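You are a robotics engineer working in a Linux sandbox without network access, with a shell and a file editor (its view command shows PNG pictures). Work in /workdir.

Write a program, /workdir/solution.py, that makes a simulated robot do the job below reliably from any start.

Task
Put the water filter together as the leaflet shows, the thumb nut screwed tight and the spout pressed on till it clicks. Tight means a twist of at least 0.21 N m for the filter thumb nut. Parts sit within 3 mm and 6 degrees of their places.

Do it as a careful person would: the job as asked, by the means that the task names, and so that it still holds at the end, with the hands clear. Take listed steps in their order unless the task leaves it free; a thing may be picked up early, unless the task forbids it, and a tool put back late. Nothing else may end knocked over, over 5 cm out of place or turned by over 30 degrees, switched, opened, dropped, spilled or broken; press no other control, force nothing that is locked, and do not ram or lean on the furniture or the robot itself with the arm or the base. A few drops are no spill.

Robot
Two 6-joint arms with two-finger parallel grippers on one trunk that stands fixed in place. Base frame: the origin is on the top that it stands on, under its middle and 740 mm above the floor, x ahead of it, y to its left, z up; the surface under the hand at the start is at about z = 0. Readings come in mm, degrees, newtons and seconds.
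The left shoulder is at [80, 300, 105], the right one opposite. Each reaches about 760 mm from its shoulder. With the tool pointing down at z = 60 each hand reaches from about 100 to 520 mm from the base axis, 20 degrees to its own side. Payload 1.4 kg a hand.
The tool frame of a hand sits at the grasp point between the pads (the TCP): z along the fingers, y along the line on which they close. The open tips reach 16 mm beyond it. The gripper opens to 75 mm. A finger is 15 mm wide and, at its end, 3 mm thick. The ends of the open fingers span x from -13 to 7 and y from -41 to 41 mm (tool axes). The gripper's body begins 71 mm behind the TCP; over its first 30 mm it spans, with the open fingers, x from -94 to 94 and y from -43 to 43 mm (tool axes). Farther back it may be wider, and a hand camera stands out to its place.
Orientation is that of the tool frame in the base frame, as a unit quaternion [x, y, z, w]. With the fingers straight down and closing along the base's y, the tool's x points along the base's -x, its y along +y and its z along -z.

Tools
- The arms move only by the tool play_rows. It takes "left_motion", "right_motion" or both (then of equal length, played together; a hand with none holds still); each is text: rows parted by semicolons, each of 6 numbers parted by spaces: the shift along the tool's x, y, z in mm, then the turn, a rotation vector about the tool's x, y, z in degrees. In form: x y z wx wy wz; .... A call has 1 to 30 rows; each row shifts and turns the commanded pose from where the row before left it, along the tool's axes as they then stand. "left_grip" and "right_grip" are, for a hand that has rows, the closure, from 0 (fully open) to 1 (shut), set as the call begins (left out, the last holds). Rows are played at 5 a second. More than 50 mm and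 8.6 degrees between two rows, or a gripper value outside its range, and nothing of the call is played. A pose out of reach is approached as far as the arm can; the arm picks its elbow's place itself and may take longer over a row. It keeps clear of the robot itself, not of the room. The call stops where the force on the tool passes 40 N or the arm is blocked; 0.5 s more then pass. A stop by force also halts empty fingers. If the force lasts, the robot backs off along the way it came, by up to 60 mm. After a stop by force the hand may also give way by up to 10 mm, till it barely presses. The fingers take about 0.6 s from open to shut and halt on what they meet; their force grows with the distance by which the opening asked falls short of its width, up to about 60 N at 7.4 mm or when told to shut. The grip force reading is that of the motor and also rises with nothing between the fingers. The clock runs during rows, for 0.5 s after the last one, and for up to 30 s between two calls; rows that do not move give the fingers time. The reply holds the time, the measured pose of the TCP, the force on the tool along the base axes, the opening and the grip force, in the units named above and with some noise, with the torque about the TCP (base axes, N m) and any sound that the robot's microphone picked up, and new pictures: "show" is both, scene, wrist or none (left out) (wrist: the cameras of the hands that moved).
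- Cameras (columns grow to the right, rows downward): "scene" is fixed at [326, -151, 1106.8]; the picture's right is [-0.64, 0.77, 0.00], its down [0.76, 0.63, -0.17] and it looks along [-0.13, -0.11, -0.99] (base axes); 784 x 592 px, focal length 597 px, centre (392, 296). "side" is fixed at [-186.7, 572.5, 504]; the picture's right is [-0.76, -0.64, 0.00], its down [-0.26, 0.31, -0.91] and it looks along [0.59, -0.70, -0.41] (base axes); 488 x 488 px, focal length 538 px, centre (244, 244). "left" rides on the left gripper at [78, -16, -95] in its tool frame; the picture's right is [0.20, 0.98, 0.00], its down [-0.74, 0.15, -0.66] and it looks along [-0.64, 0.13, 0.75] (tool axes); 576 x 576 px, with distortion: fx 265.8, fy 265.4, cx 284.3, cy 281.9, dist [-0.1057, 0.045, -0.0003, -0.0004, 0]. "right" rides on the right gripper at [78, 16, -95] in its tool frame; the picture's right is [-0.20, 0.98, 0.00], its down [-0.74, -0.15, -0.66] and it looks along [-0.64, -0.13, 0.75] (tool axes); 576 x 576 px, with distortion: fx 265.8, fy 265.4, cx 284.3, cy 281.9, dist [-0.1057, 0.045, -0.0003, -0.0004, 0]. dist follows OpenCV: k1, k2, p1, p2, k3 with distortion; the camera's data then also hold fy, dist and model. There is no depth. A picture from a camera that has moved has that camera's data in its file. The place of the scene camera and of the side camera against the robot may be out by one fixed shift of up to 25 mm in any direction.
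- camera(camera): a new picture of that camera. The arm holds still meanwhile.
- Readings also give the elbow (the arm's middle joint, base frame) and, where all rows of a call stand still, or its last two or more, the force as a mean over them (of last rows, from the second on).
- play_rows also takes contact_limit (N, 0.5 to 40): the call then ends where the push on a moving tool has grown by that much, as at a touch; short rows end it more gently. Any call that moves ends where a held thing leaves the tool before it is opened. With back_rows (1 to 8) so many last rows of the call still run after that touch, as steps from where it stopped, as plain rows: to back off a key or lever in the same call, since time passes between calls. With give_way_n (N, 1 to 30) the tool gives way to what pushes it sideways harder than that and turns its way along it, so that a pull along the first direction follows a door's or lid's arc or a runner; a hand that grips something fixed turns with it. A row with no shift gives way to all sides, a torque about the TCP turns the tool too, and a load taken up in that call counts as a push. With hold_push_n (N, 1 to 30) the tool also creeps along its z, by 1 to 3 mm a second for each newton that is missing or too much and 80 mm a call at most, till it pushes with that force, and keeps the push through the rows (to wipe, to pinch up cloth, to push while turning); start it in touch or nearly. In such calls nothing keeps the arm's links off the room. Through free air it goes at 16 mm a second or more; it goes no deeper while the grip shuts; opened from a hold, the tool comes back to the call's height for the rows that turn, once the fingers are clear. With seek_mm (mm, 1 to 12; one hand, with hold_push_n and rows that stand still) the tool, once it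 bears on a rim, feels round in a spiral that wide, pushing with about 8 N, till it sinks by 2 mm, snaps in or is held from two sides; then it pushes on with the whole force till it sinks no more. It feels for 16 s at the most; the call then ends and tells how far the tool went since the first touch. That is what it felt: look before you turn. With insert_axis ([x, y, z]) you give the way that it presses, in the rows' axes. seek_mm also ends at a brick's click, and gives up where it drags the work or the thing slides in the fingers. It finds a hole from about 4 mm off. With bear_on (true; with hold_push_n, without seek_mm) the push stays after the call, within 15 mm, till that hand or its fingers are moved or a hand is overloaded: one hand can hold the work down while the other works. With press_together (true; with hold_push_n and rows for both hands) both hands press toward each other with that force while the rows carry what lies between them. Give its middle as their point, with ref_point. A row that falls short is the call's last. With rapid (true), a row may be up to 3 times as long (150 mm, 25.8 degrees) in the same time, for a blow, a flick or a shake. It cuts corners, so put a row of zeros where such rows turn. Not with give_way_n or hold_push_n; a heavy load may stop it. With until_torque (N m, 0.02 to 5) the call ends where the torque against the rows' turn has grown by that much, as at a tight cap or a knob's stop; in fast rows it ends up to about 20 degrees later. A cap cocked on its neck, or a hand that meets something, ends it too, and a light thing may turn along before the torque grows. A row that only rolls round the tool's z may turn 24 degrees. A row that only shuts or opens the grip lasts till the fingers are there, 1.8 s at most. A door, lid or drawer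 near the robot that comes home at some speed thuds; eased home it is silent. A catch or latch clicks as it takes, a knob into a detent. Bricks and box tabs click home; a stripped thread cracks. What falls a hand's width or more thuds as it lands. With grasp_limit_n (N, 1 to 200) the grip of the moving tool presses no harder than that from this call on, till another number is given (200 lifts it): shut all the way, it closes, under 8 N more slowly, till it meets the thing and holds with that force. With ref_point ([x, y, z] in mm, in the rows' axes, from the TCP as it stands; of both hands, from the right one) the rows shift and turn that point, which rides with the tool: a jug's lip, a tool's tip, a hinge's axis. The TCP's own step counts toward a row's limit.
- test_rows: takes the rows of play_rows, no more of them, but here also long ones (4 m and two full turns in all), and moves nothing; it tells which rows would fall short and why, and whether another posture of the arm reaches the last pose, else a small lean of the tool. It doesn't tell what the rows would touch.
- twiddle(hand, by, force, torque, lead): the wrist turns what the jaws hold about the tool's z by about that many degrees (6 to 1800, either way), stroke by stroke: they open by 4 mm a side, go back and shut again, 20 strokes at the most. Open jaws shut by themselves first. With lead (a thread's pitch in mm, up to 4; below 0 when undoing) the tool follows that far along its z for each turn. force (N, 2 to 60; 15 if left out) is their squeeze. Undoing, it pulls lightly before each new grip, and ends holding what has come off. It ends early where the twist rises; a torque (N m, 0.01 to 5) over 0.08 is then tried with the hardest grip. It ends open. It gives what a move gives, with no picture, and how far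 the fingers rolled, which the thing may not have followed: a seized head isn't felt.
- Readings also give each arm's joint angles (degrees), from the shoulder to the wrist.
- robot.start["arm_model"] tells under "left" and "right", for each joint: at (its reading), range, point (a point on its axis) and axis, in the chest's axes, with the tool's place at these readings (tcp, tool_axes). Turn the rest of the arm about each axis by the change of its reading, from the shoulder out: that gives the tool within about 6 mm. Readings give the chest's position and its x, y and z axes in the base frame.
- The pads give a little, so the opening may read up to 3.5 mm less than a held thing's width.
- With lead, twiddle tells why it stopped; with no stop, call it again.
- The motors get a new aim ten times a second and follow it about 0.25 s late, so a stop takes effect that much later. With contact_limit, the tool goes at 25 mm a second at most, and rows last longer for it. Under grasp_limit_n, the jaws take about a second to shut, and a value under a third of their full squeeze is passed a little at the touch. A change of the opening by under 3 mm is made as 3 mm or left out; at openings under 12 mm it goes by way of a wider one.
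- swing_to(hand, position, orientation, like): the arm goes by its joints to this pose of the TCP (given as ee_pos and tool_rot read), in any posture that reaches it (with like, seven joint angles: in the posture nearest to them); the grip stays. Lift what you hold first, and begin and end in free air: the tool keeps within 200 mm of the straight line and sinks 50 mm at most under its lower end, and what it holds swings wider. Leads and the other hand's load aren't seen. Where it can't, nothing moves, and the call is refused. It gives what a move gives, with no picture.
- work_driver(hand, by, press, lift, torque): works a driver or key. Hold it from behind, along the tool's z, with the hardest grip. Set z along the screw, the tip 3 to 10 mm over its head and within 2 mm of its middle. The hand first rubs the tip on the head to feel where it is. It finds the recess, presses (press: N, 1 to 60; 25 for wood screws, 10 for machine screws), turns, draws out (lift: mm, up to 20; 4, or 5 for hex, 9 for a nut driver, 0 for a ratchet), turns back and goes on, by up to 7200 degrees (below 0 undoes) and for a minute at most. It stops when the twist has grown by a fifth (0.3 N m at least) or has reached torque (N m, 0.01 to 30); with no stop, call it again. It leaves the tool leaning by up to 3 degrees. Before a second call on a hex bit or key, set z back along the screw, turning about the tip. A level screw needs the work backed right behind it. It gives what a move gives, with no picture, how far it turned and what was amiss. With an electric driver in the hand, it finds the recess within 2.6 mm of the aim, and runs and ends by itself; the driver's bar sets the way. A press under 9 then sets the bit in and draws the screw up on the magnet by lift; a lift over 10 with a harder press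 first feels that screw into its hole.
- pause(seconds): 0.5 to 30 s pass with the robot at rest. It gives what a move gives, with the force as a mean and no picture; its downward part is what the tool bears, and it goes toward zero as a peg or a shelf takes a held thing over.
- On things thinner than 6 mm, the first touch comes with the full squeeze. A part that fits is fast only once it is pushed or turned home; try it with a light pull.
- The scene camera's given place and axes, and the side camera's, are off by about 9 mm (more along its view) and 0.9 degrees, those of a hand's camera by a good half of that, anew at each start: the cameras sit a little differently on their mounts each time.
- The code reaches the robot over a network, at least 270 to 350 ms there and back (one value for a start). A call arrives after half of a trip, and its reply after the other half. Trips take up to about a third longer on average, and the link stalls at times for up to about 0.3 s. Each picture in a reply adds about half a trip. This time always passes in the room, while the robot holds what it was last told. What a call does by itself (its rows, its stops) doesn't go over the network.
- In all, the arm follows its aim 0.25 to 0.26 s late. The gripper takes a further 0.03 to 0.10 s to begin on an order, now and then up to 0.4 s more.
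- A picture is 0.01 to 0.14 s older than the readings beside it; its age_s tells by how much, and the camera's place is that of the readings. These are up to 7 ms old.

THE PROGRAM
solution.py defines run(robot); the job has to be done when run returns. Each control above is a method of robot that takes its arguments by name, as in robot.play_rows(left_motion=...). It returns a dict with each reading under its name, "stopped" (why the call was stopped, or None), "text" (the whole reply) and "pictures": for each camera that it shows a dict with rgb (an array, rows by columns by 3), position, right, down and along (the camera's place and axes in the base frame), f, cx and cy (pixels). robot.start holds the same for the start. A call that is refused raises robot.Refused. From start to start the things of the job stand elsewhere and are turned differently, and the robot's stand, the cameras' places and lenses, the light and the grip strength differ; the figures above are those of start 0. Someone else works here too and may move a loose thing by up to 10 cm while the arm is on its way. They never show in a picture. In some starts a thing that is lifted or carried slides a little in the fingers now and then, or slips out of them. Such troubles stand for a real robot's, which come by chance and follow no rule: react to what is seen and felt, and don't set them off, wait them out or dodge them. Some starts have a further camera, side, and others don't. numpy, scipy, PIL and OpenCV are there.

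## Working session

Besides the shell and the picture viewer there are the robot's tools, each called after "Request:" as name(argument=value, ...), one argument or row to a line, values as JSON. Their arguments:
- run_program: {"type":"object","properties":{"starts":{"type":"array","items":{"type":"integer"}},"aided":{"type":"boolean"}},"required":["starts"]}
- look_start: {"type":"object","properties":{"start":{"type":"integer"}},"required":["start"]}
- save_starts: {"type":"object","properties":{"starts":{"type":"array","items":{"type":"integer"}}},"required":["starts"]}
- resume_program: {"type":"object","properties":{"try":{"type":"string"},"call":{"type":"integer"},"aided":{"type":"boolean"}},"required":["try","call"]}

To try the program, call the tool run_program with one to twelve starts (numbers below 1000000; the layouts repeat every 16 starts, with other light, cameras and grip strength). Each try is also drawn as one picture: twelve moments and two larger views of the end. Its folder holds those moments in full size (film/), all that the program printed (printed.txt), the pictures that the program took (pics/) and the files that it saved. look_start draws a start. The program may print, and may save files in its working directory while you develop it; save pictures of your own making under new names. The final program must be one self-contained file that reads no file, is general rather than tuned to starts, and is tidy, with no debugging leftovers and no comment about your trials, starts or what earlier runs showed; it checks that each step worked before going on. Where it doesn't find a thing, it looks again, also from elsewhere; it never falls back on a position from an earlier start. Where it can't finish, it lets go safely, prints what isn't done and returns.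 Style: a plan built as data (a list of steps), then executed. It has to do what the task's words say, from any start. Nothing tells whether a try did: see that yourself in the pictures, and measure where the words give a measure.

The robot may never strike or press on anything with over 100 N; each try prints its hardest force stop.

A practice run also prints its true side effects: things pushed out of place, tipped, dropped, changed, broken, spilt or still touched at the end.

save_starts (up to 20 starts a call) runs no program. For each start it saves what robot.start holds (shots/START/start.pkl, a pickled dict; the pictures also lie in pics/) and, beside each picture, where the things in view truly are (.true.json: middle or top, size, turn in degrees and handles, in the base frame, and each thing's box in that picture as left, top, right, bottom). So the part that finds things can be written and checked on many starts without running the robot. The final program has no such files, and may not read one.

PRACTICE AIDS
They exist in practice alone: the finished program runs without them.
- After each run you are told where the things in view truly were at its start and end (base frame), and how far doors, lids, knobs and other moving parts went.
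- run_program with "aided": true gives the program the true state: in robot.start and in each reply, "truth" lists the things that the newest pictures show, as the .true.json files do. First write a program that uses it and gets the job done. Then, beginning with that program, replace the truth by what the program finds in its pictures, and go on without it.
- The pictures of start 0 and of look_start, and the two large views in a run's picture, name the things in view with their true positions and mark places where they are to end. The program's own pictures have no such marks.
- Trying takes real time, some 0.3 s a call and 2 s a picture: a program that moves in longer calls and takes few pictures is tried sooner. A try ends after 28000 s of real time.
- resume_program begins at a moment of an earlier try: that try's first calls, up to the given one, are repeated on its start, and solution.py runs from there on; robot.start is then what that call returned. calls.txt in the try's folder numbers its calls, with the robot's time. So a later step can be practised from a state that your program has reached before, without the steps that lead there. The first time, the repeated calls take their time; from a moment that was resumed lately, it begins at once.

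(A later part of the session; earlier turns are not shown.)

Request:
run_program(
  starts=[129,131,132,133,134,135,136,137,138,139,140,141],
)

```text
start 129: the program ran to its end; ended at 1002 s after 377 calls; force stops 0; side effects: none; picture: runs/053_start129/film.png
truly, at the start (base frame, mm): filter base middle [333.0, -204.0, 82.0], turned 96.0 degrees; seal ring middle [234.0, 175.0, 15.0], turned -82.0 degrees; strainer disc middle [260.0, -422.0, 17.0], turned -90.0 degrees; carbon cartridge middle [380.0, -490.0, 21.0], turned -90.0 degrees; strainer disc middle [260.0, -490.0, 17.0], turned -90.0 degrees; resin cartridge middle [380.0, -558.0, 21.0], turned -90.0 degrees; strainer disc middle [260.0, -558.0, 17.0], turned -90.0 degrees; mineral cartridge middle [380.0, -422.0, 21.0], turned -90.0 degrees; filter sleeve middle [392.0, 197.0, 64.0], turned -82.0 degrees; filter lid middle [315.0, 131.0, 14.0], turned -82.0 degrees; filter thumb nut middle [249.0, 66.0, 16.0], turned -82.0 degrees; filter spout middle [385.0, 80.0, 66.0], turned -172.0 degrees; small washing tub middle [315.0, -730.0, 45.0], turned -90.0 degrees; small yellow t-shirt middle [326.0, -738.0, 36.0], its own corners (two of the hem, then the upper outer ends) [[301.0, -786.0, 5.0], [309.0, -718.0, 5.0], [294.0, -654.0, 5.0], [367.0, -783.0, 5.0]], the middle of its top edge [344.0, -678.0, 40.0], 19% lying open; housing tray middle [315.0, 131.0, 10.0], turned -82.0 degrees; cartridge tray middle [330.0, -490.0, 9.0], turned -90.0 degrees
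truly, at the end (base frame, mm): filter base middle [333.0, -204.0, 82.0], turned 96.0 degrees; seal ring middle [335.0, -223.0, 24.0], turned -134.0 degrees; strainer disc middle [335.0, -224.0, 26.0], turned -42.0 degrees; carbon cartridge middle [335.0, -224.0, 44.0], turned -38.0 degrees; strainer disc middle [335.0, -224.0, 62.0], turned -32.0 degrees; resin cartridge middle [335.0, -224.0, 81.0], turned -32.0 degrees; strainer disc middle [335.0, -224.0, 99.0], turned -13.0 degrees; mineral cartridge middle [335.0, -224.0, 118.0], turned -52.0 degrees; filter sleeve middle [335.0, -224.0, 84.0], turned -124.0 degrees; filter lid middle [336.0, -224.0, 144.0], turned -120.0 degrees; filter thumb nut middle [335.0, -224.0, 162.0], turned 173.0 degrees; filter spout middle [327.0, -135.0, 86.0], turned 94.0 degrees; cartridge tray middle [330.0, -490.0, 9.0], turned -90.0 degrees; housing tray middle [315.0, 131.0, 10.0], turned -82.0 degrees; small washing tub middle [315.0, -730.0, 45.0], turned -90.0 degrees; orange flannel middle [30.0, 702.0, 234.0], its own corners [[26.0, 839.0, 144.0], [20.0, 575.0, 144.0], [31.0, 575.0, 149.0], [39.0, 832.0, 149.0]], 8% lying open
screw the thumb nut tight: the nut is not between the fingers
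The thumb nut is tight: 0.32 N m.
The water filter is assembled.

start 131: the program ran to its end; ended at 1045 s after 394 calls; force stops 0; side effects: none; picture: runs/053_start131/film.png
truly, at the start (base frame, mm): filter base middle [326.0, 80.0, 82.0], turned 178.0 degrees; seal ring middle [206.0, 420.0, 15.0], turned -76.0 degrees; strainer disc middle [260.0, -172.0, 17.0], turned -90.0 degrees; carbon cartridge middle [380.0, -240.0, 21.0], turned -90.0 degrees; strainer disc middle [260.0, -240.0, 17.0], turned -90.0 degrees; resin cartridge middle [380.0, -308.0, 21.0], turned -90.0 degrees; strainer disc middle [260.0, -308.0, 17.0], turned -90.0 degrees; mineral cartridge middle [380.0, -172.0, 21.0], turned -90.0 degrees; filter sleeve middle [361.0, 457.0, 64.0], turned -76.0 degrees; filter lid middle [291.0, 384.0, 14.0], turned -76.0 degrees; filter thumb nut middle [231.0, 313.0, 16.0], turned -76.0 degrees; filter spout middle [366.0, 340.0, 66.0], turned -166.0 degrees; cartridge tray middle [330.0, -240.0, 9.0], turned -90.0 degrees; housing tray middle [291.0, 384.0, 10.0], turned -76.0 degrees; filter leaflet middle [569.0, 158.0, 133.0], turned -90.0 degrees; small yellow t-shirt middle [326.0, -488.0, 36.0], its own corners (two of the hem, then the upper outer ends) [[301.0, -536.0, 5.0], [309.0, -468.0, 5.0], [294.0, -404.0, 5.0], [367.0, -533.0, 5.0]], the middle of its top edge [344.0, -428.0, 40.0], 19% lying open
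truly, at the end (base frame, mm): filter base middle [326.0, 80.0, 82.0], turned 177.0 degrees; seal ring middle [346.0, 79.0, 24.0], turned -131.0 degrees; strainer disc middle [346.0, 79.0, 26.0], turned -59.0 degrees; carbon cartridge middle [346.0, 79.0, 44.0], turned -48.0 degrees; strainer disc middle [346.0, 79.0, 62.0], turned -58.0 degrees; resin cartridge middle [346.0, 80.0, 81.0], turned -34.0 degrees; strainer disc middle [346.0, 79.0, 99.0], turned -2.0 degrees; mineral cartridge middle [346.0, 79.0, 118.0], turned -75.0 degrees; filter sleeve middle [346.0, 78.0, 84.0], turned -143.0 degrees; filter lid middle [346.0, 79.0, 144.0], turned -104.0 degrees; filter thumb nut middle [346.0, 79.0, 162.0], turned 147.0 degrees; filter spout middle [257.0, 83.0, 86.0], turned 178.0 degrees; housing tray middle [291.0, 384.0, 10.0], turned -76.0 degrees; small yellow t-shirt middle [326.0, -488.0, 36.0], its own corners (two of the hem, then the upper outer ends) [[301.0, -536.0, 5.0], [309.0, -468.0, 5.0], [294.0, -404.0, 5.0], [367.0, -533.0, 5.0]], the middle of its top edge [344.0, -428.0, 40.0], 19% lying open; small washing tub middle [315.0, -480.0, 45.0], turned -90.0 degrees; cartridge tray middle [330.0, -240.0, 9.0], turned -90.0 degrees
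fit the sleeve: the sleeve is no longer over its place
The thumb nut is tight: 0.36 N m.
The water filter is assembled.

start 132: the program ran to its end; ended at 1031 s after 405 calls; force stops 0; side effects: none; picture: runs/053_start132/film.png
truly, at the start (base frame, mm): filter base middle [285.0, -258.0, 82.0], turned -4.0 degrees; seal ring middle [138.0, 109.0, 15.0], turned -73.0 degrees; strainer disc middle [210.0, -472.0, 17.0], turned -90.0 degrees; carbon cartridge middle [330.0, -540.0, 21.0], turned -90.0 degrees; strainer disc middle [210.0, -540.0, 17.0], turned -90.0 degrees; resin cartridge middle [330.0, -608.0, 21.0], turned -90.0 degrees; strainer disc middle [210.0, -608.0, 17.0], turned -90.0 degrees; mineral cartridge middle [330.0, -472.0, 21.0], turned -90.0 degrees; filter sleeve middle [291.0, 156.0, 64.0], turned -73.0 degrees; filter lid middle [225.0, 79.0, 14.0], turned -73.0 degrees; filter thumb nut middle [170.0, 4.0, 16.0], turned -73.0 degrees; filter spout middle [303.0, 40.0, 66.0], turned -163.0 degrees; filter leaflet middle [535.0, -339.0, 133.0], turned -88.0 degrees; housing tray middle [225.0, 79.0, 10.0], turned -73.0 degrees; cartridge tray middle [280.0, -540.0, 9.0], turned -90.0 degrees
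truly, at the end (base frame, mm): filter base middle [284.0, -257.0, 82.0], turned -4.0 degrees; seal ring middle [265.0, -256.0, 24.0], turned -118.0 degrees; strainer disc middle [264.0, -256.0, 26.0], turned -30.0 degrees; carbon cartridge middle [265.0, -256.0, 44.0], turned -40.0 degrees; strainer disc middle [264.0, -256.0, 62.0], turned -19.0 degrees; resin cartridge middle [264.0, -256.0, 81.0], turned -23.0 degrees; strainer disc middle [264.0, -256.0, 99.0], turned -11.0 degrees; mineral cartridge middle [264.0, -256.0, 118.0], turned -46.0 degrees; filter sleeve middle [265.0, -255.0, 84.0], turned -132.0 degrees; filter lid middle [264.0, -256.0, 144.0], turned -133.0 degrees; filter thumb nut middle [265.0, -256.0, 162.0], turned 178.0 degrees; filter spout middle [354.0, -263.0, 86.0], turned -4.0 degrees; cartridge tray middle [280.0, -539.0, 9.0], turned -90.0 degrees; orange flannel middle [-20.0, 652.0, 234.0], its own corners [[-24.0, 789.0, 144.0], [-30.0, 525.0, 144.0], [-19.0, 525.0, 149.0], [-11.0, 782.0, 149.0]], 8% lying open; small washing tub middle [265.0, -780.0, 45.0], turned -90.0 degrees; housing tray middle [225.0, 79.0, 10.0], turned -73.0 degrees
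fit the carbon cartridge: the carbon cartridge does not show where it was
The thumb nut is tight: 0.32 N m.
The water filter is assembled.

start 133: the program ran to its end; ended at 1030 s after 396 calls; force stops 0; side effects: none; picture: runs/053_start133/film.png
truly, at the start (base frame, mm): filter base middle [300.0, -262.0, 82.0], turned -20.0 degrees; seal ring middle [192.0, 183.0, 15.0], turned -82.0 degrees; strainer disc middle [210.0, -422.0, 17.0], turned -90.0 degrees; carbon cartridge middle [330.0, -490.0, 21.0], turned -90.0 degrees; strainer disc middle [210.0, -490.0, 17.0], turned -90.0 degrees; resin cartridge middle [330.0, -558.0, 21.0], turned -90.0 degrees; strainer disc middle [210.0, -558.0, 17.0], turned -90.0 degrees; mineral cartridge middle [330.0, -422.0, 21.0], turned -90.0 degrees; filter sleeve middle [351.0, 204.0, 64.0], turned -82.0 degrees; filter lid middle [274.0, 139.0, 14.0], turned -82.0 degrees; filter thumb nut middle [207.0, 74.0, 16.0], turned -82.0 degrees; filter spout middle [344.0, 88.0, 66.0], turned -172.0 degrees; small washing tub middle [265.0, -730.0, 45.0], turned -90.0 degrees; small yellow t-shirt middle [276.0, -738.0, 36.0], its own corners (two of the hem, then the upper outer ends) [[251.0, -786.0, 5.0], [259.0, -718.0, 5.0], [244.0, -654.0, 5.0], [317.0, -783.0, 5.0]], the middle of its top edge [294.0, -678.0, 40.0], 19% lying open; cartridge tray middle [280.0, -490.0, 9.0], turned -90.0 degrees; housing tray middle [274.0, 139.0, 10.0], turned -82.0 degrees
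truly, at the end (base frame, mm): filter base middle [300.0, -262.0, 82.0], turned -20.0 degrees; seal ring middle [281.0, -255.0, 24.0], turned -153.0 degrees; strainer disc middle [281.0, -255.0, 26.0], turned -17.0 degrees; carbon cartridge middle [281.0, -256.0, 44.0], turned -42.0 degrees; strainer disc middle [280.0, -255.0, 62.0], turned -24.0 degrees; resin cartridge middle [281.0, -255.0, 81.0], turned -31.0 degrees; strainer disc middle [280.0, -255.0, 99.0], turned -16.0 degrees; mineral cartridge middle [280.0, -255.0, 118.0], turned -52.0 degrees; filter sleeve middle [281.0, -254.0, 84.0], turned -139.0 degrees; filter lid middle [281.0, -255.0, 144.0], turned -131.0 degrees; filter thumb nut middle [281.0, -255.0, 162.0], turned 145.0 degrees; filter spout middle [365.0, -286.0, 86.0], turned -18.0 degrees; cartridge tray middle [281.0, -490.0, 9.0], turned -90.0 degrees; housing tray middle [274.0, 139.0, 10.0], turned -82.0 degrees; small washing tub middle [265.0, -730.0, 45.0], turned -90.0 degrees; small yellow t-shirt middle [276.0, -738.0, 36.0], its own corners (two of the hem, then the upper outer ends) [[251.0, -786.0, 5.0], [259.0, -718.0, 5.0], [244.0, -654.0, 5.0], [317.0, -783.0, 5.0]], the middle of its top edge [294.0, -678.0, 40.0], 19% lying open
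The thumb nut is tight: 0.32 N m.
The water filter is assembled.

start 134: the program ran to its end; ended at 1124 s after 422 calls; force stops 0; side effects: none; picture: runs/053_start134/film.png
truly, at the start (base frame, mm): filter base middle [347.0, -240.0, 82.0], turned -119.0 degrees; seal ring middle [197.0, 116.0, 15.0], turned -74.0 degrees; strainer disc middle [260.0, -472.0, 17.0], turned -90.0 degrees; carbon cartridge middle [380.0, -540.0, 21.0], turned -90.0 degrees; strainer disc middle [260.0, -540.0, 17.0], turned -90.0 degrees; resin cartridge middle [380.0, -608.0, 21.0], turned -90.0 degrees; strainer disc middle [260.0, -608.0, 17.0], turned -90.0 degrees; mineral cartridge middle [380.0, -472.0, 21.0], turned -90.0 degrees; filter sleeve middle [351.0, 161.0, 64.0], turned -74.0 degrees; filter lid middle [285.0, 84.0, 14.0], turned -74.0 degrees; filter thumb nut middle [228.0, 10.0, 16.0], turned -74.0 degrees; filter spout middle [362.0, 44.0, 66.0], turned -164.0 degrees; cartridge tray middle [330.0, -540.0, 9.0], turned -90.0 degrees; housing tray middle [285.0, 84.0, 10.0], turned -74.0 degrees; small washing tub middle [315.0, -780.0, 45.0], turned -90.0 degrees; small yellow t-shirt middle [326.0, -788.0, 36.0], its own corners (two of the hem, then the upper outer ends) [[301.0, -836.0, 5.0], [309.0, -768.0, 5.0], [294.0, -704.0, 5.0], [367.0, -833.0, 5.0]], the middle of its top edge [344.0, -728.0, 40.0], 19% lying open
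truly, at the end (base frame, mm): filter base middle [347.0, -240.0, 82.0], turned -119.0 degrees; seal ring middle [357.0, -222.0, 24.0], turned -127.0 degrees; strainer disc middle [356.0, -222.0, 26.0], turned -29.0 degrees; carbon cartridge middle [357.0, -222.0, 44.0], turned -34.0 degrees; strainer disc middle [357.0, -223.0, 62.0], turned -24.0 degrees; resin cartridge middle [356.0, -222.0, 81.0], turned -31.0 degrees; strainer disc middle [356.0, -222.0, 99.0], turned -15.0 degrees; mineral cartridge middle [356.0, -222.0, 118.0], turned -52.0 degrees; filter sleeve middle [357.0, -222.0, 84.0], turned -113.0 degrees; filter lid middle [357.0, -222.0, 144.0], turned -125.0 degrees; filter thumb nut middle [357.0, -222.0, 162.0], turned -179.0 degrees; filter spout middle [313.0, -300.0, 86.0], turned -121.0 degrees; cartridge tray middle [330.0, -540.0, 9.0], turned -90.0 degrees; housing tray middle [285.0, 84.0, 10.0], turned -74.0 degrees; small washing tub middle [315.0, -780.0, 45.0], turned -90.0 degrees; small yellow t-shirt middle [326.0, -788.0, 36.0], its own corners (two of the hem, then the upper outer ends) [[301.0, -836.0, 5.0], [309.0, -768.0, 5.0], [294.0, -704.0, 5.0], [367.0, -833.0, 5.0]], the middle of its top edge [344.0, -728.0, 40.0], 19% lying open
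fit the sleeve: the right arm was stopped (stopped in row 6 (right hand): the held thing left the tool; the commanded pose is now the measured one)
The thumb nut is tight: 0.32 N m.
The water filter is assembled.

start 135: the program ran to its end; ended at 1015 s after 382 calls; force stops 0; side effects: none; picture: runs/053_start135/film.png
truly, at the start (base frame, mm): filter base middle [266.0, 103.0, 82.0], turned 78.0 degrees; seal ring middle [243.0, 445.0, 15.0], turned -96.0 degrees; strainer disc middle [260.0, -172.0, 17.0], turned -90.0 degrees; carbon cartridge middle [380.0, -240.0, 21.0], turned -90.0 degrees; strainer disc middle [260.0, -240.0, 17.0], turned -90.0 degrees; resin cartridge middle [380.0, -308.0, 21.0], turned -90.0 degrees; strainer disc middle [260.0, -308.0, 17.0], turned -90.0 degrees; mineral cartridge middle [380.0, -172.0, 21.0], turned -90.0 degrees; filter sleeve middle [402.0, 427.0, 64.0], turned -96.0 degrees; filter lid middle [311.0, 382.0, 14.0], turned -96.0 degrees; filter thumb nut middle [230.0, 335.0, 16.0], turned -96.0 degrees; filter spout middle [366.0, 315.0, 66.0], turned 174.0 degrees; cartridge tray middle [330.0, -240.0, 9.0], turned -90.0 degrees; housing tray middle [311.0, 382.0, 10.0], turned -96.0 degrees; small yellow t-shirt middle [326.0, -488.0, 36.0], its own corners (two of the hem, then the upper outer ends) [[301.0, -536.0, 5.0], [309.0, -468.0, 5.0], [294.0, -404.0, 5.0], [367.0, -533.0, 5.0]], the middle of its top edge [344.0, -428.0, 40.0], 19% lying open; small washing tub middle [315.0, -480.0, 45.0], turned -90.0 degrees
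truly, at the end (base frame, mm): filter base middle [266.0, 103.0, 82.0], turned 78.0 degrees; seal ring middle [261.0, 83.0, 24.0], turned 150.0 degrees; strainer disc middle [261.0, 84.0, 26.0], turned -69.0 degrees; carbon cartridge middle [261.0, 84.0, 44.0], turned -40.0 degrees; strainer disc middle [261.0, 84.0, 62.0], turned -67.0 degrees; resin cartridge middle [261.0, 83.0, 81.0], turned -19.0 degrees; strainer disc middle [261.0, 84.0, 99.0], turned 14.0 degrees; mineral cartridge middle [261.0, 84.0, 118.0], turned -48.0 degrees; filter sleeve middle [261.0, 83.0, 84.0], turned -169.0 degrees; filter lid middle [262.0, 84.0, 144.0], turned 175.0 degrees; filter thumb nut middle [262.0, 84.0, 162.0], turned 124.0 degrees; filter spout middle [281.0, 171.0, 86.0], turned 77.0 degrees; housing tray middle [311.0, 382.0, 10.0], turned -96.0 degrees; small yellow t-shirt middle [326.0, -488.0, 36.0], its own corners (two of the hem, then the upper outer ends) [[301.0, -536.0, 5.0], [309.0, -468.0, 5.0], [294.0, -404.0, 5.0], [367.0, -533.0, 5.0]], the middle of its top edge [344.0, -428.0, 40.0], 19% lying open; small washing tub middle [315.0, -480.0, 45.0], turned -90.0 degrees; cartridge tray middle [330.0, -239.0, 9.0], turned -90.0 degrees
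The thumb nut is tight: 0.37 N m.
The water filter is assembled.

start 136: the program ran to its end; ended at 1062 s after 393 calls; force stops 0; side effects: none; picture: runs/053_start136/film.png
truly, at the start (base frame, mm): filter base middle [356.0, -237.0, 82.0], turned -90.0 degrees; seal ring middle [247.0, 138.0, 15.0], turned -95.0 degrees; strainer disc middle [260.0, -472.0, 17.0], turned -90.0 degrees; carbon cartridge middle [380.0, -540.0, 21.0], turned -90.0 degrees; strainer disc middle [260.0, -540.0, 17.0], turned -90.0 degrees; resin cartridge middle [380.0, -608.0, 21.0], turned -90.0 degrees; strainer disc middle [260.0, -608.0, 17.0], turned -90.0 degrees; mineral cartridge middle [380.0, -472.0, 21.0], turned -90.0 degrees; filter sleeve middle [406.0, 125.0, 64.0], turned -95.0 degrees; filter lid middle [317.0, 77.0, 14.0], turned -95.0 degrees; filter thumb nut middle [238.0, 28.0, 16.0], turned -95.0 degrees; filter spout middle [374.0, 12.0, 66.0], turned 175.0 degrees; cartridge tray middle [330.0, -540.0, 9.0], turned -90.0 degrees; small washing tub middle [315.0, -780.0, 45.0], turned -90.0 degrees; small yellow t-shirt middle [326.0, -788.0, 36.0], its own corners (two of the hem, then the upper outer ends) [[301.0, -836.0, 5.0], [309.0, -768.0, 5.0], [294.0, -704.0, 5.0], [367.0, -833.0, 5.0]], the middle of its top edge [344.0, -728.0, 40.0], 19% lying open; housing tray middle [317.0, 77.0, 10.0], turned -95.0 degrees
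truly, at the end (base frame, mm): filter base middle [355.0, -237.0, 82.0], turned -91.0 degrees; seal ring middle [355.0, -217.0, 24.0], turned -146.0 degrees; strainer disc middle [356.0, -217.0, 26.0], turned -30.0 degrees; carbon cartridge middle [355.0, -217.0, 44.0], turned -35.0 degrees; strainer disc middle [355.0, -217.0, 62.0], turned -29.0 degrees; resin cartridge middle [356.0, -217.0, 81.0], turned -29.0 degrees; strainer disc middle [355.0, -217.0, 99.0], turned -16.0 degrees; mineral cartridge middle [355.0, -217.0, 118.0], turned -50.0 degrees; filter sleeve middle [356.0, -217.0, 84.0], turned -134.0 degrees; filter lid middle [355.0, -217.0, 144.0], turned -139.0 degrees; filter thumb nut middle [356.0, -217.0, 162.0], turned 159.0 degrees; filter spout middle [354.0, -306.0, 86.0], turned -92.0 degrees; cartridge tray middle [330.0, -540.0, 9.0], turned -90.0 degrees; housing tray middle [317.0, 77.0, 10.0], turned -95.0 degrees; small washing tub middle [315.0, -780.0, 45.0], turned -90.0 degrees; small yellow t-shirt middle [326.0, -788.0, 36.0], its own corners (two of the hem, then the upper outer ends) [[301.0, -836.0, 5.0], [309.0, -768.0, 5.0], [294.0, -704.0, 5.0], [367.0, -833.0, 5.0]], the middle of its top edge [344.0, -728.0, 40.0], 19% lying open
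The thumb nut is tight: 0.29 N m.
The water filter is assembled.

start 137: the program ran to its end; ended at 1006 s after 381 calls; force stops 0; side effects: none; picture: runs/053_start137/film.png
truly, at the start (base frame, mm): filter base middle [305.0, -233.0, 82.0], turned 83.0 degrees; seal ring middle [158.0, 142.0, 15.0], turned -82.0 degrees; strainer disc middle [210.0, -422.0, 17.0], turned -90.0 degrees; carbon cartridge middle [330.0, -490.0, 21.0], turned -90.0 degrees; strainer disc middle [210.0, -490.0, 17.0], turned -90.0 degrees; resin cartridge middle [330.0, -558.0, 21.0], turned -90.0 degrees; strainer disc middle [210.0, -558.0, 17.0], turned -90.0 degrees; mineral cartridge middle [330.0, -422.0, 21.0], turned -90.0 degrees; filter sleeve middle [316.0, 166.0, 64.0], turned -82.0 degrees; filter lid middle [240.0, 99.0, 14.0], turned -82.0 degrees; filter thumb nut middle [174.0, 34.0, 16.0], turned -82.0 degrees; filter spout middle [311.0, 49.0, 66.0], turned -172.0 degrees; cartridge tray middle [280.0, -490.0, 9.0], turned -90.0 degrees; small washing tub middle [265.0, -730.0, 45.0], turned -90.0 degrees; small yellow t-shirt middle [276.0, -738.0, 36.0], its own corners (two of the hem, then the upper outer ends) [[251.0, -786.0, 5.0], [259.0, -718.0, 5.0], [244.0, -654.0, 5.0], [317.0, -783.0, 5.0]], the middle of its top edge [294.0, -678.0, 40.0], 19% lying open; housing tray middle [240.0, 99.0, 10.0], turned -82.0 degrees
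truly, at the end (base frame, mm): filter base middle [353.0, -277.0, 82.0], turned 76.0 degrees; seal ring middle [349.0, -296.0, 24.0], turned -171.0 degrees; strainer disc middle [348.0, -297.0, 26.0], turned -20.0 degrees; carbon cartridge middle [349.0, -297.0, 44.0], turned -50.0 degrees; strainer disc middle [348.0, -296.0, 62.0], turned -43.0 degrees; resin cartridge middle [349.0, -297.0, 81.0], turned -44.0 degrees; strainer disc middle [348.0, -296.0, 99.0], turned -24.0 degrees; mineral cartridge middle [348.0, -296.0, 118.0], turned -65.0 degrees; filter sleeve middle [349.0, -296.0, 84.0], turned -148.0 degrees; filter lid middle [349.0, -296.0, 144.0], turned -153.0 degrees; filter thumb nut middle [348.0, -296.0, 162.0], turned 135.0 degrees; filter spout middle [369.0, -209.0, 86.0], turned 77.0 degrees; cartridge tray middle [281.0, -489.0, 9.0], turned -90.0 degrees; small washing tub middle [265.0, -730.0, 45.0], turned -90.0 degrees; small yellow t-shirt middle [276.0, -738.0, 36.0], its own corners (two of the hem, then the upper outer ends) [[251.0, -786.0, 5.0], [259.0, -718.0, 5.0], [244.0, -654.0, 5.0], [317.0, -783.0, 5.0]], the middle of its top edge [294.0, -678.0, 40.0], 19% lying open; housing tray middle [240.0, 99.0, 10.0], turned -82.0 degrees
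The thumb nut is tight: 0.35 N m.
The water filter is assembled.

start 138: the program ran to its end; ended at 1045 s after 384 calls; force stops 0; side effects: none; picture: runs/053_start138/film.png
truly, at the start (base frame, mm): filter base middle [277.0, -211.0, 82.0], turned -43.0 degrees; seal ring middle [195.0, 160.0, 15.0], turned -93.0 degrees; strainer disc middle [210.0, -422.0, 17.0], turned -90.0 degrees; carbon cartridge middle [330.0, -490.0, 21.0], turned -90.0 degrees; strainer disc middle [210.0, -490.0, 17.0], turned -90.0 degrees; resin cartridge middle [330.0, -558.0, 21.0], turned -90.0 degrees; strainer disc middle [210.0, -558.0, 17.0], turned -90.0 degrees; mineral cartridge middle [330.0, -422.0, 21.0], turned -90.0 degrees; filter sleeve middle [355.0, 152.0, 64.0], turned -93.0 degrees; filter lid middle [267.0, 101.0, 14.0], turned -93.0 degrees; filter thumb nut middle [190.0, 50.0, 16.0], turned -93.0 degrees; filter spout middle [327.0, 38.0, 66.0], turned 177.0 degrees; cartridge tray middle [280.0, -490.0, 9.0], turned -90.0 degrees; housing tray middle [267.0, 101.0, 10.0], turned -93.0 degrees; small washing tub middle [265.0, -730.0, 45.0], turned -90.0 degrees; small yellow t-shirt middle [276.0, -738.0, 36.0], its own corners (two of the hem, then the upper outer ends) [[251.0, -786.0, 5.0], [259.0, -718.0, 5.0], [244.0, -654.0, 5.0], [317.0, -783.0, 5.0]], the middle of its top edge [294.0, -678.0, 40.0], 19% lying open
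truly, at the end (base frame, mm): filter base middle [277.0, -211.0, 82.0], turned -43.0 degrees; seal ring middle [262.0, -196.0, 24.0], turned -136.0 degrees; strainer disc middle [262.0, -196.0, 26.0], turned -5.0 degrees; carbon cartridge middle [262.0, -197.0, 44.0], turned -28.0 degrees; strainer disc middle [262.0, -196.0, 62.0], turned -14.0 degrees; resin cartridge middle [262.0, -196.0, 81.0], turned -21.0 degrees; strainer disc middle [262.0, -197.0, 99.0], turned -2.0 degrees; mineral cartridge middle [261.0, -197.0, 118.0], turned -41.0 degrees; filter sleeve middle [262.0, -196.0, 84.0], turned -124.0 degrees; filter lid middle [262.0, -197.0, 144.0], turned -128.0 degrees; filter thumb nut middle [262.0, -197.0, 162.0], turned 169.0 degrees; filter spout middle [327.0, -258.0, 86.0], turned -43.0 degrees; cartridge tray middle [281.0, -490.0, 9.0], turned -90.0 degrees; small washing tub middle [265.0, -730.0, 45.0], turned -90.0 degrees; small yellow t-shirt middle [276.0, -738.0, 36.0], its own corners (two of the hem, then the upper outer ends) [[251.0, -786.0, 5.0], [259.0, -718.0, 5.0], [244.0, -654.0, 5.0], [317.0, -783.0, 5.0]], the middle of its top edge [294.0, -678.0, 40.0], 19% lying open; housing tray middle [267.0, 101.0, 10.0], turned -93.0 degrees
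The thumb nut is tight: 0.31 N m.
The water filter is assembled.

start 139: the program ran to its end; ended at 1046 s after 405 calls; force stops 0; side effects: none; picture: runs/053_start139/film.png
truly, at the start (base frame, mm): filter base middle [382.0, -215.0, 82.0], turned 82.0 degrees; seal ring middle [217.0, 241.0, 15.0], turned -101.0 degrees; strainer disc middle [260.0, -372.0, 17.0], turned -90.0 degrees; carbon cartridge middle [380.0, -440.0, 21.0], turned -90.0 degrees; strainer disc middle [260.0, -440.0, 17.0], turned -90.0 degrees; resin cartridge middle [380.0, -508.0, 21.0], turned -90.0 degrees; strainer disc middle [260.0, -508.0, 17.0], turned -90.0 degrees; mineral cartridge middle [380.0, -372.0, 21.0], turned -90.0 degrees; filter sleeve middle [374.0, 211.0, 64.0], turned -101.0 degrees; filter lid middle [280.0, 173.0, 14.0], turned -101.0 degrees; filter thumb nut middle [196.0, 133.0, 16.0], turned -101.0 degrees; filter spout middle [330.0, 102.0, 66.0], turned 169.0 degrees; housing tray middle [280.0, 173.0, 10.0], turned -101.0 degrees; cartridge tray middle [330.0, -440.0, 9.0], turned -90.0 degrees; filter leaflet middle [597.0, -111.0, 133.0], turned -90.0 degrees; small washing tub middle [315.0, -680.0, 45.0], turned -90.0 degrees
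truly, at the end (base frame, mm): filter base middle [382.0, -215.0, 82.0], turned 82.0 degrees; seal ring middle [379.0, -235.0, 24.0], turned -174.0 degrees; strainer disc middle [379.0, -235.0, 26.0], turned -49.0 degrees; carbon cartridge middle [379.0, -235.0, 44.0], turned -53.0 degrees; strainer disc middle [379.0, -235.0, 62.0], turned -47.0 degrees; resin cartridge middle [379.0, -235.0, 81.0], turned -44.0 degrees; strainer disc middle [379.0, -236.0, 99.0], turned -34.0 degrees; mineral cartridge middle [379.0, -236.0, 118.0], turned -64.0 degrees; filter sleeve middle [378.0, -235.0, 84.0], turned -142.0 degrees; filter lid middle [378.0, -235.0, 144.0], turned -161.0 degrees; filter thumb nut middle [379.0, -235.0, 162.0], turned 129.0 degrees; filter spout middle [392.0, -147.0, 86.0], turned 81.0 degrees; cartridge tray middle [330.0, -440.0, 9.0], turned -90.0 degrees; housing tray middle [280.0, 173.0, 10.0], turned -101.0 degrees; small washing tub middle [315.0, -680.0, 45.0], turned -90.0 degrees; small yellow t-shirt middle [326.0, -688.0, 36.0], its own corners (two of the hem, then the upper outer ends) [[301.0, -736.0, 5.0], [309.0, -668.0, 5.0], [294.0, -604.0, 5.0], [367.0, -733.0, 5.0]], the middle of its top edge [344.0, -628.0, 40.0], 19% lying open
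The thumb nut is tight: 0.36 N m.
The water filter is assembled.

start 140: the simulator could not run this start; take another

start 141: the program ran to its end; ended at 966 s after 361 calls; force stops 0; side effects: none; picture: runs/053_start141/film.png
truly, at the start (base frame, mm): filter base middle [321.0, -220.0, 82.0], turned -171.0 degrees; seal ring middle [217.0, 210.0, 15.0], turned -98.0 degrees; strainer disc middle [260.0, -372.0, 17.0], turned -90.0 degrees; carbon cartridge middle [380.0, -440.0, 21.0], turned -90.0 degrees; strainer disc middle [260.0, -440.0, 17.0], turned -90.0 degrees; resin cartridge middle [380.0, -508.0, 21.0], turned -90.0 degrees; strainer disc middle [260.0, -508.0, 17.0], turned -90.0 degrees; mineral cartridge middle [380.0, -372.0, 21.0], turned -90.0 degrees; filter sleeve middle [375.0, 188.0, 64.0], turned -98.0 degrees; filter lid middle [283.0, 145.0, 14.0], turned -98.0 degrees; filter thumb nut middle [201.0, 101.0, 16.0], turned -98.0 degrees; filter spout middle [337.0, 77.0, 66.0], turned 172.0 degrees; cartridge tray middle [330.0, -440.0, 9.0], turned -90.0 degrees; housing tray middle [283.0, 145.0, 10.0], turned -98.0 degrees; filter leaflet middle [588.0, -161.0, 133.0], turned -92.0 degrees; small washing tub middle [315.0, -680.0, 45.0], turned -90.0 degrees
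truly, at the end (base frame, mm): filter base middle [321.0, -219.0, 82.0], turned -171.0 degrees; seal ring middle [341.0, -216.0, 24.0], turned -151.0 degrees; strainer disc middle [341.0, -216.0, 26.0], turned -41.0 degrees; carbon cartridge middle [342.0, -216.0, 44.0], turned -47.0 degrees; strainer disc middle [341.0, -216.0, 62.0], turned -36.0 degrees; resin cartridge middle [342.0, -216.0, 81.0], turned -38.0 degrees; strainer disc middle [342.0, -216.0, 99.0], turned -11.0 degrees; mineral cartridge middle [342.0, -216.0, 118.0], turned -58.0 degrees; filter sleeve middle [342.0, -216.0, 84.0], turned -143.0 degrees; filter lid middle [342.0, -216.0, 144.0], turned -150.0 degrees; filter thumb nut middle [341.0, -216.0, 162.0], turned 138.0 degrees; filter spout middle [253.0, -230.0, 86.0], turned -172.0 degrees; cartridge tray middle [331.0, -439.0, 9.0], turned -90.0 degrees; small washing tub middle [315.0, -680.0, 45.0], turned -90.0 degrees; small yellow t-shirt middle [326.0, -688.0, 36.0], its own corners (two of the hem, then the upper outer ends) [[301.0, -736.0, 5.0], [309.0, -668.0, 5.0], [294.0, -604.0, 5.0], [367.0, -733.0, 5.0]], the middle of its top edge [344.0, -628.0, 40.0], 19% lying open; housing tray middle [284.0, 145.0, 10.0], turned -98.0 degrees
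The thumb nut is tight: 0.38 N m.
The water filter is assembled.
```

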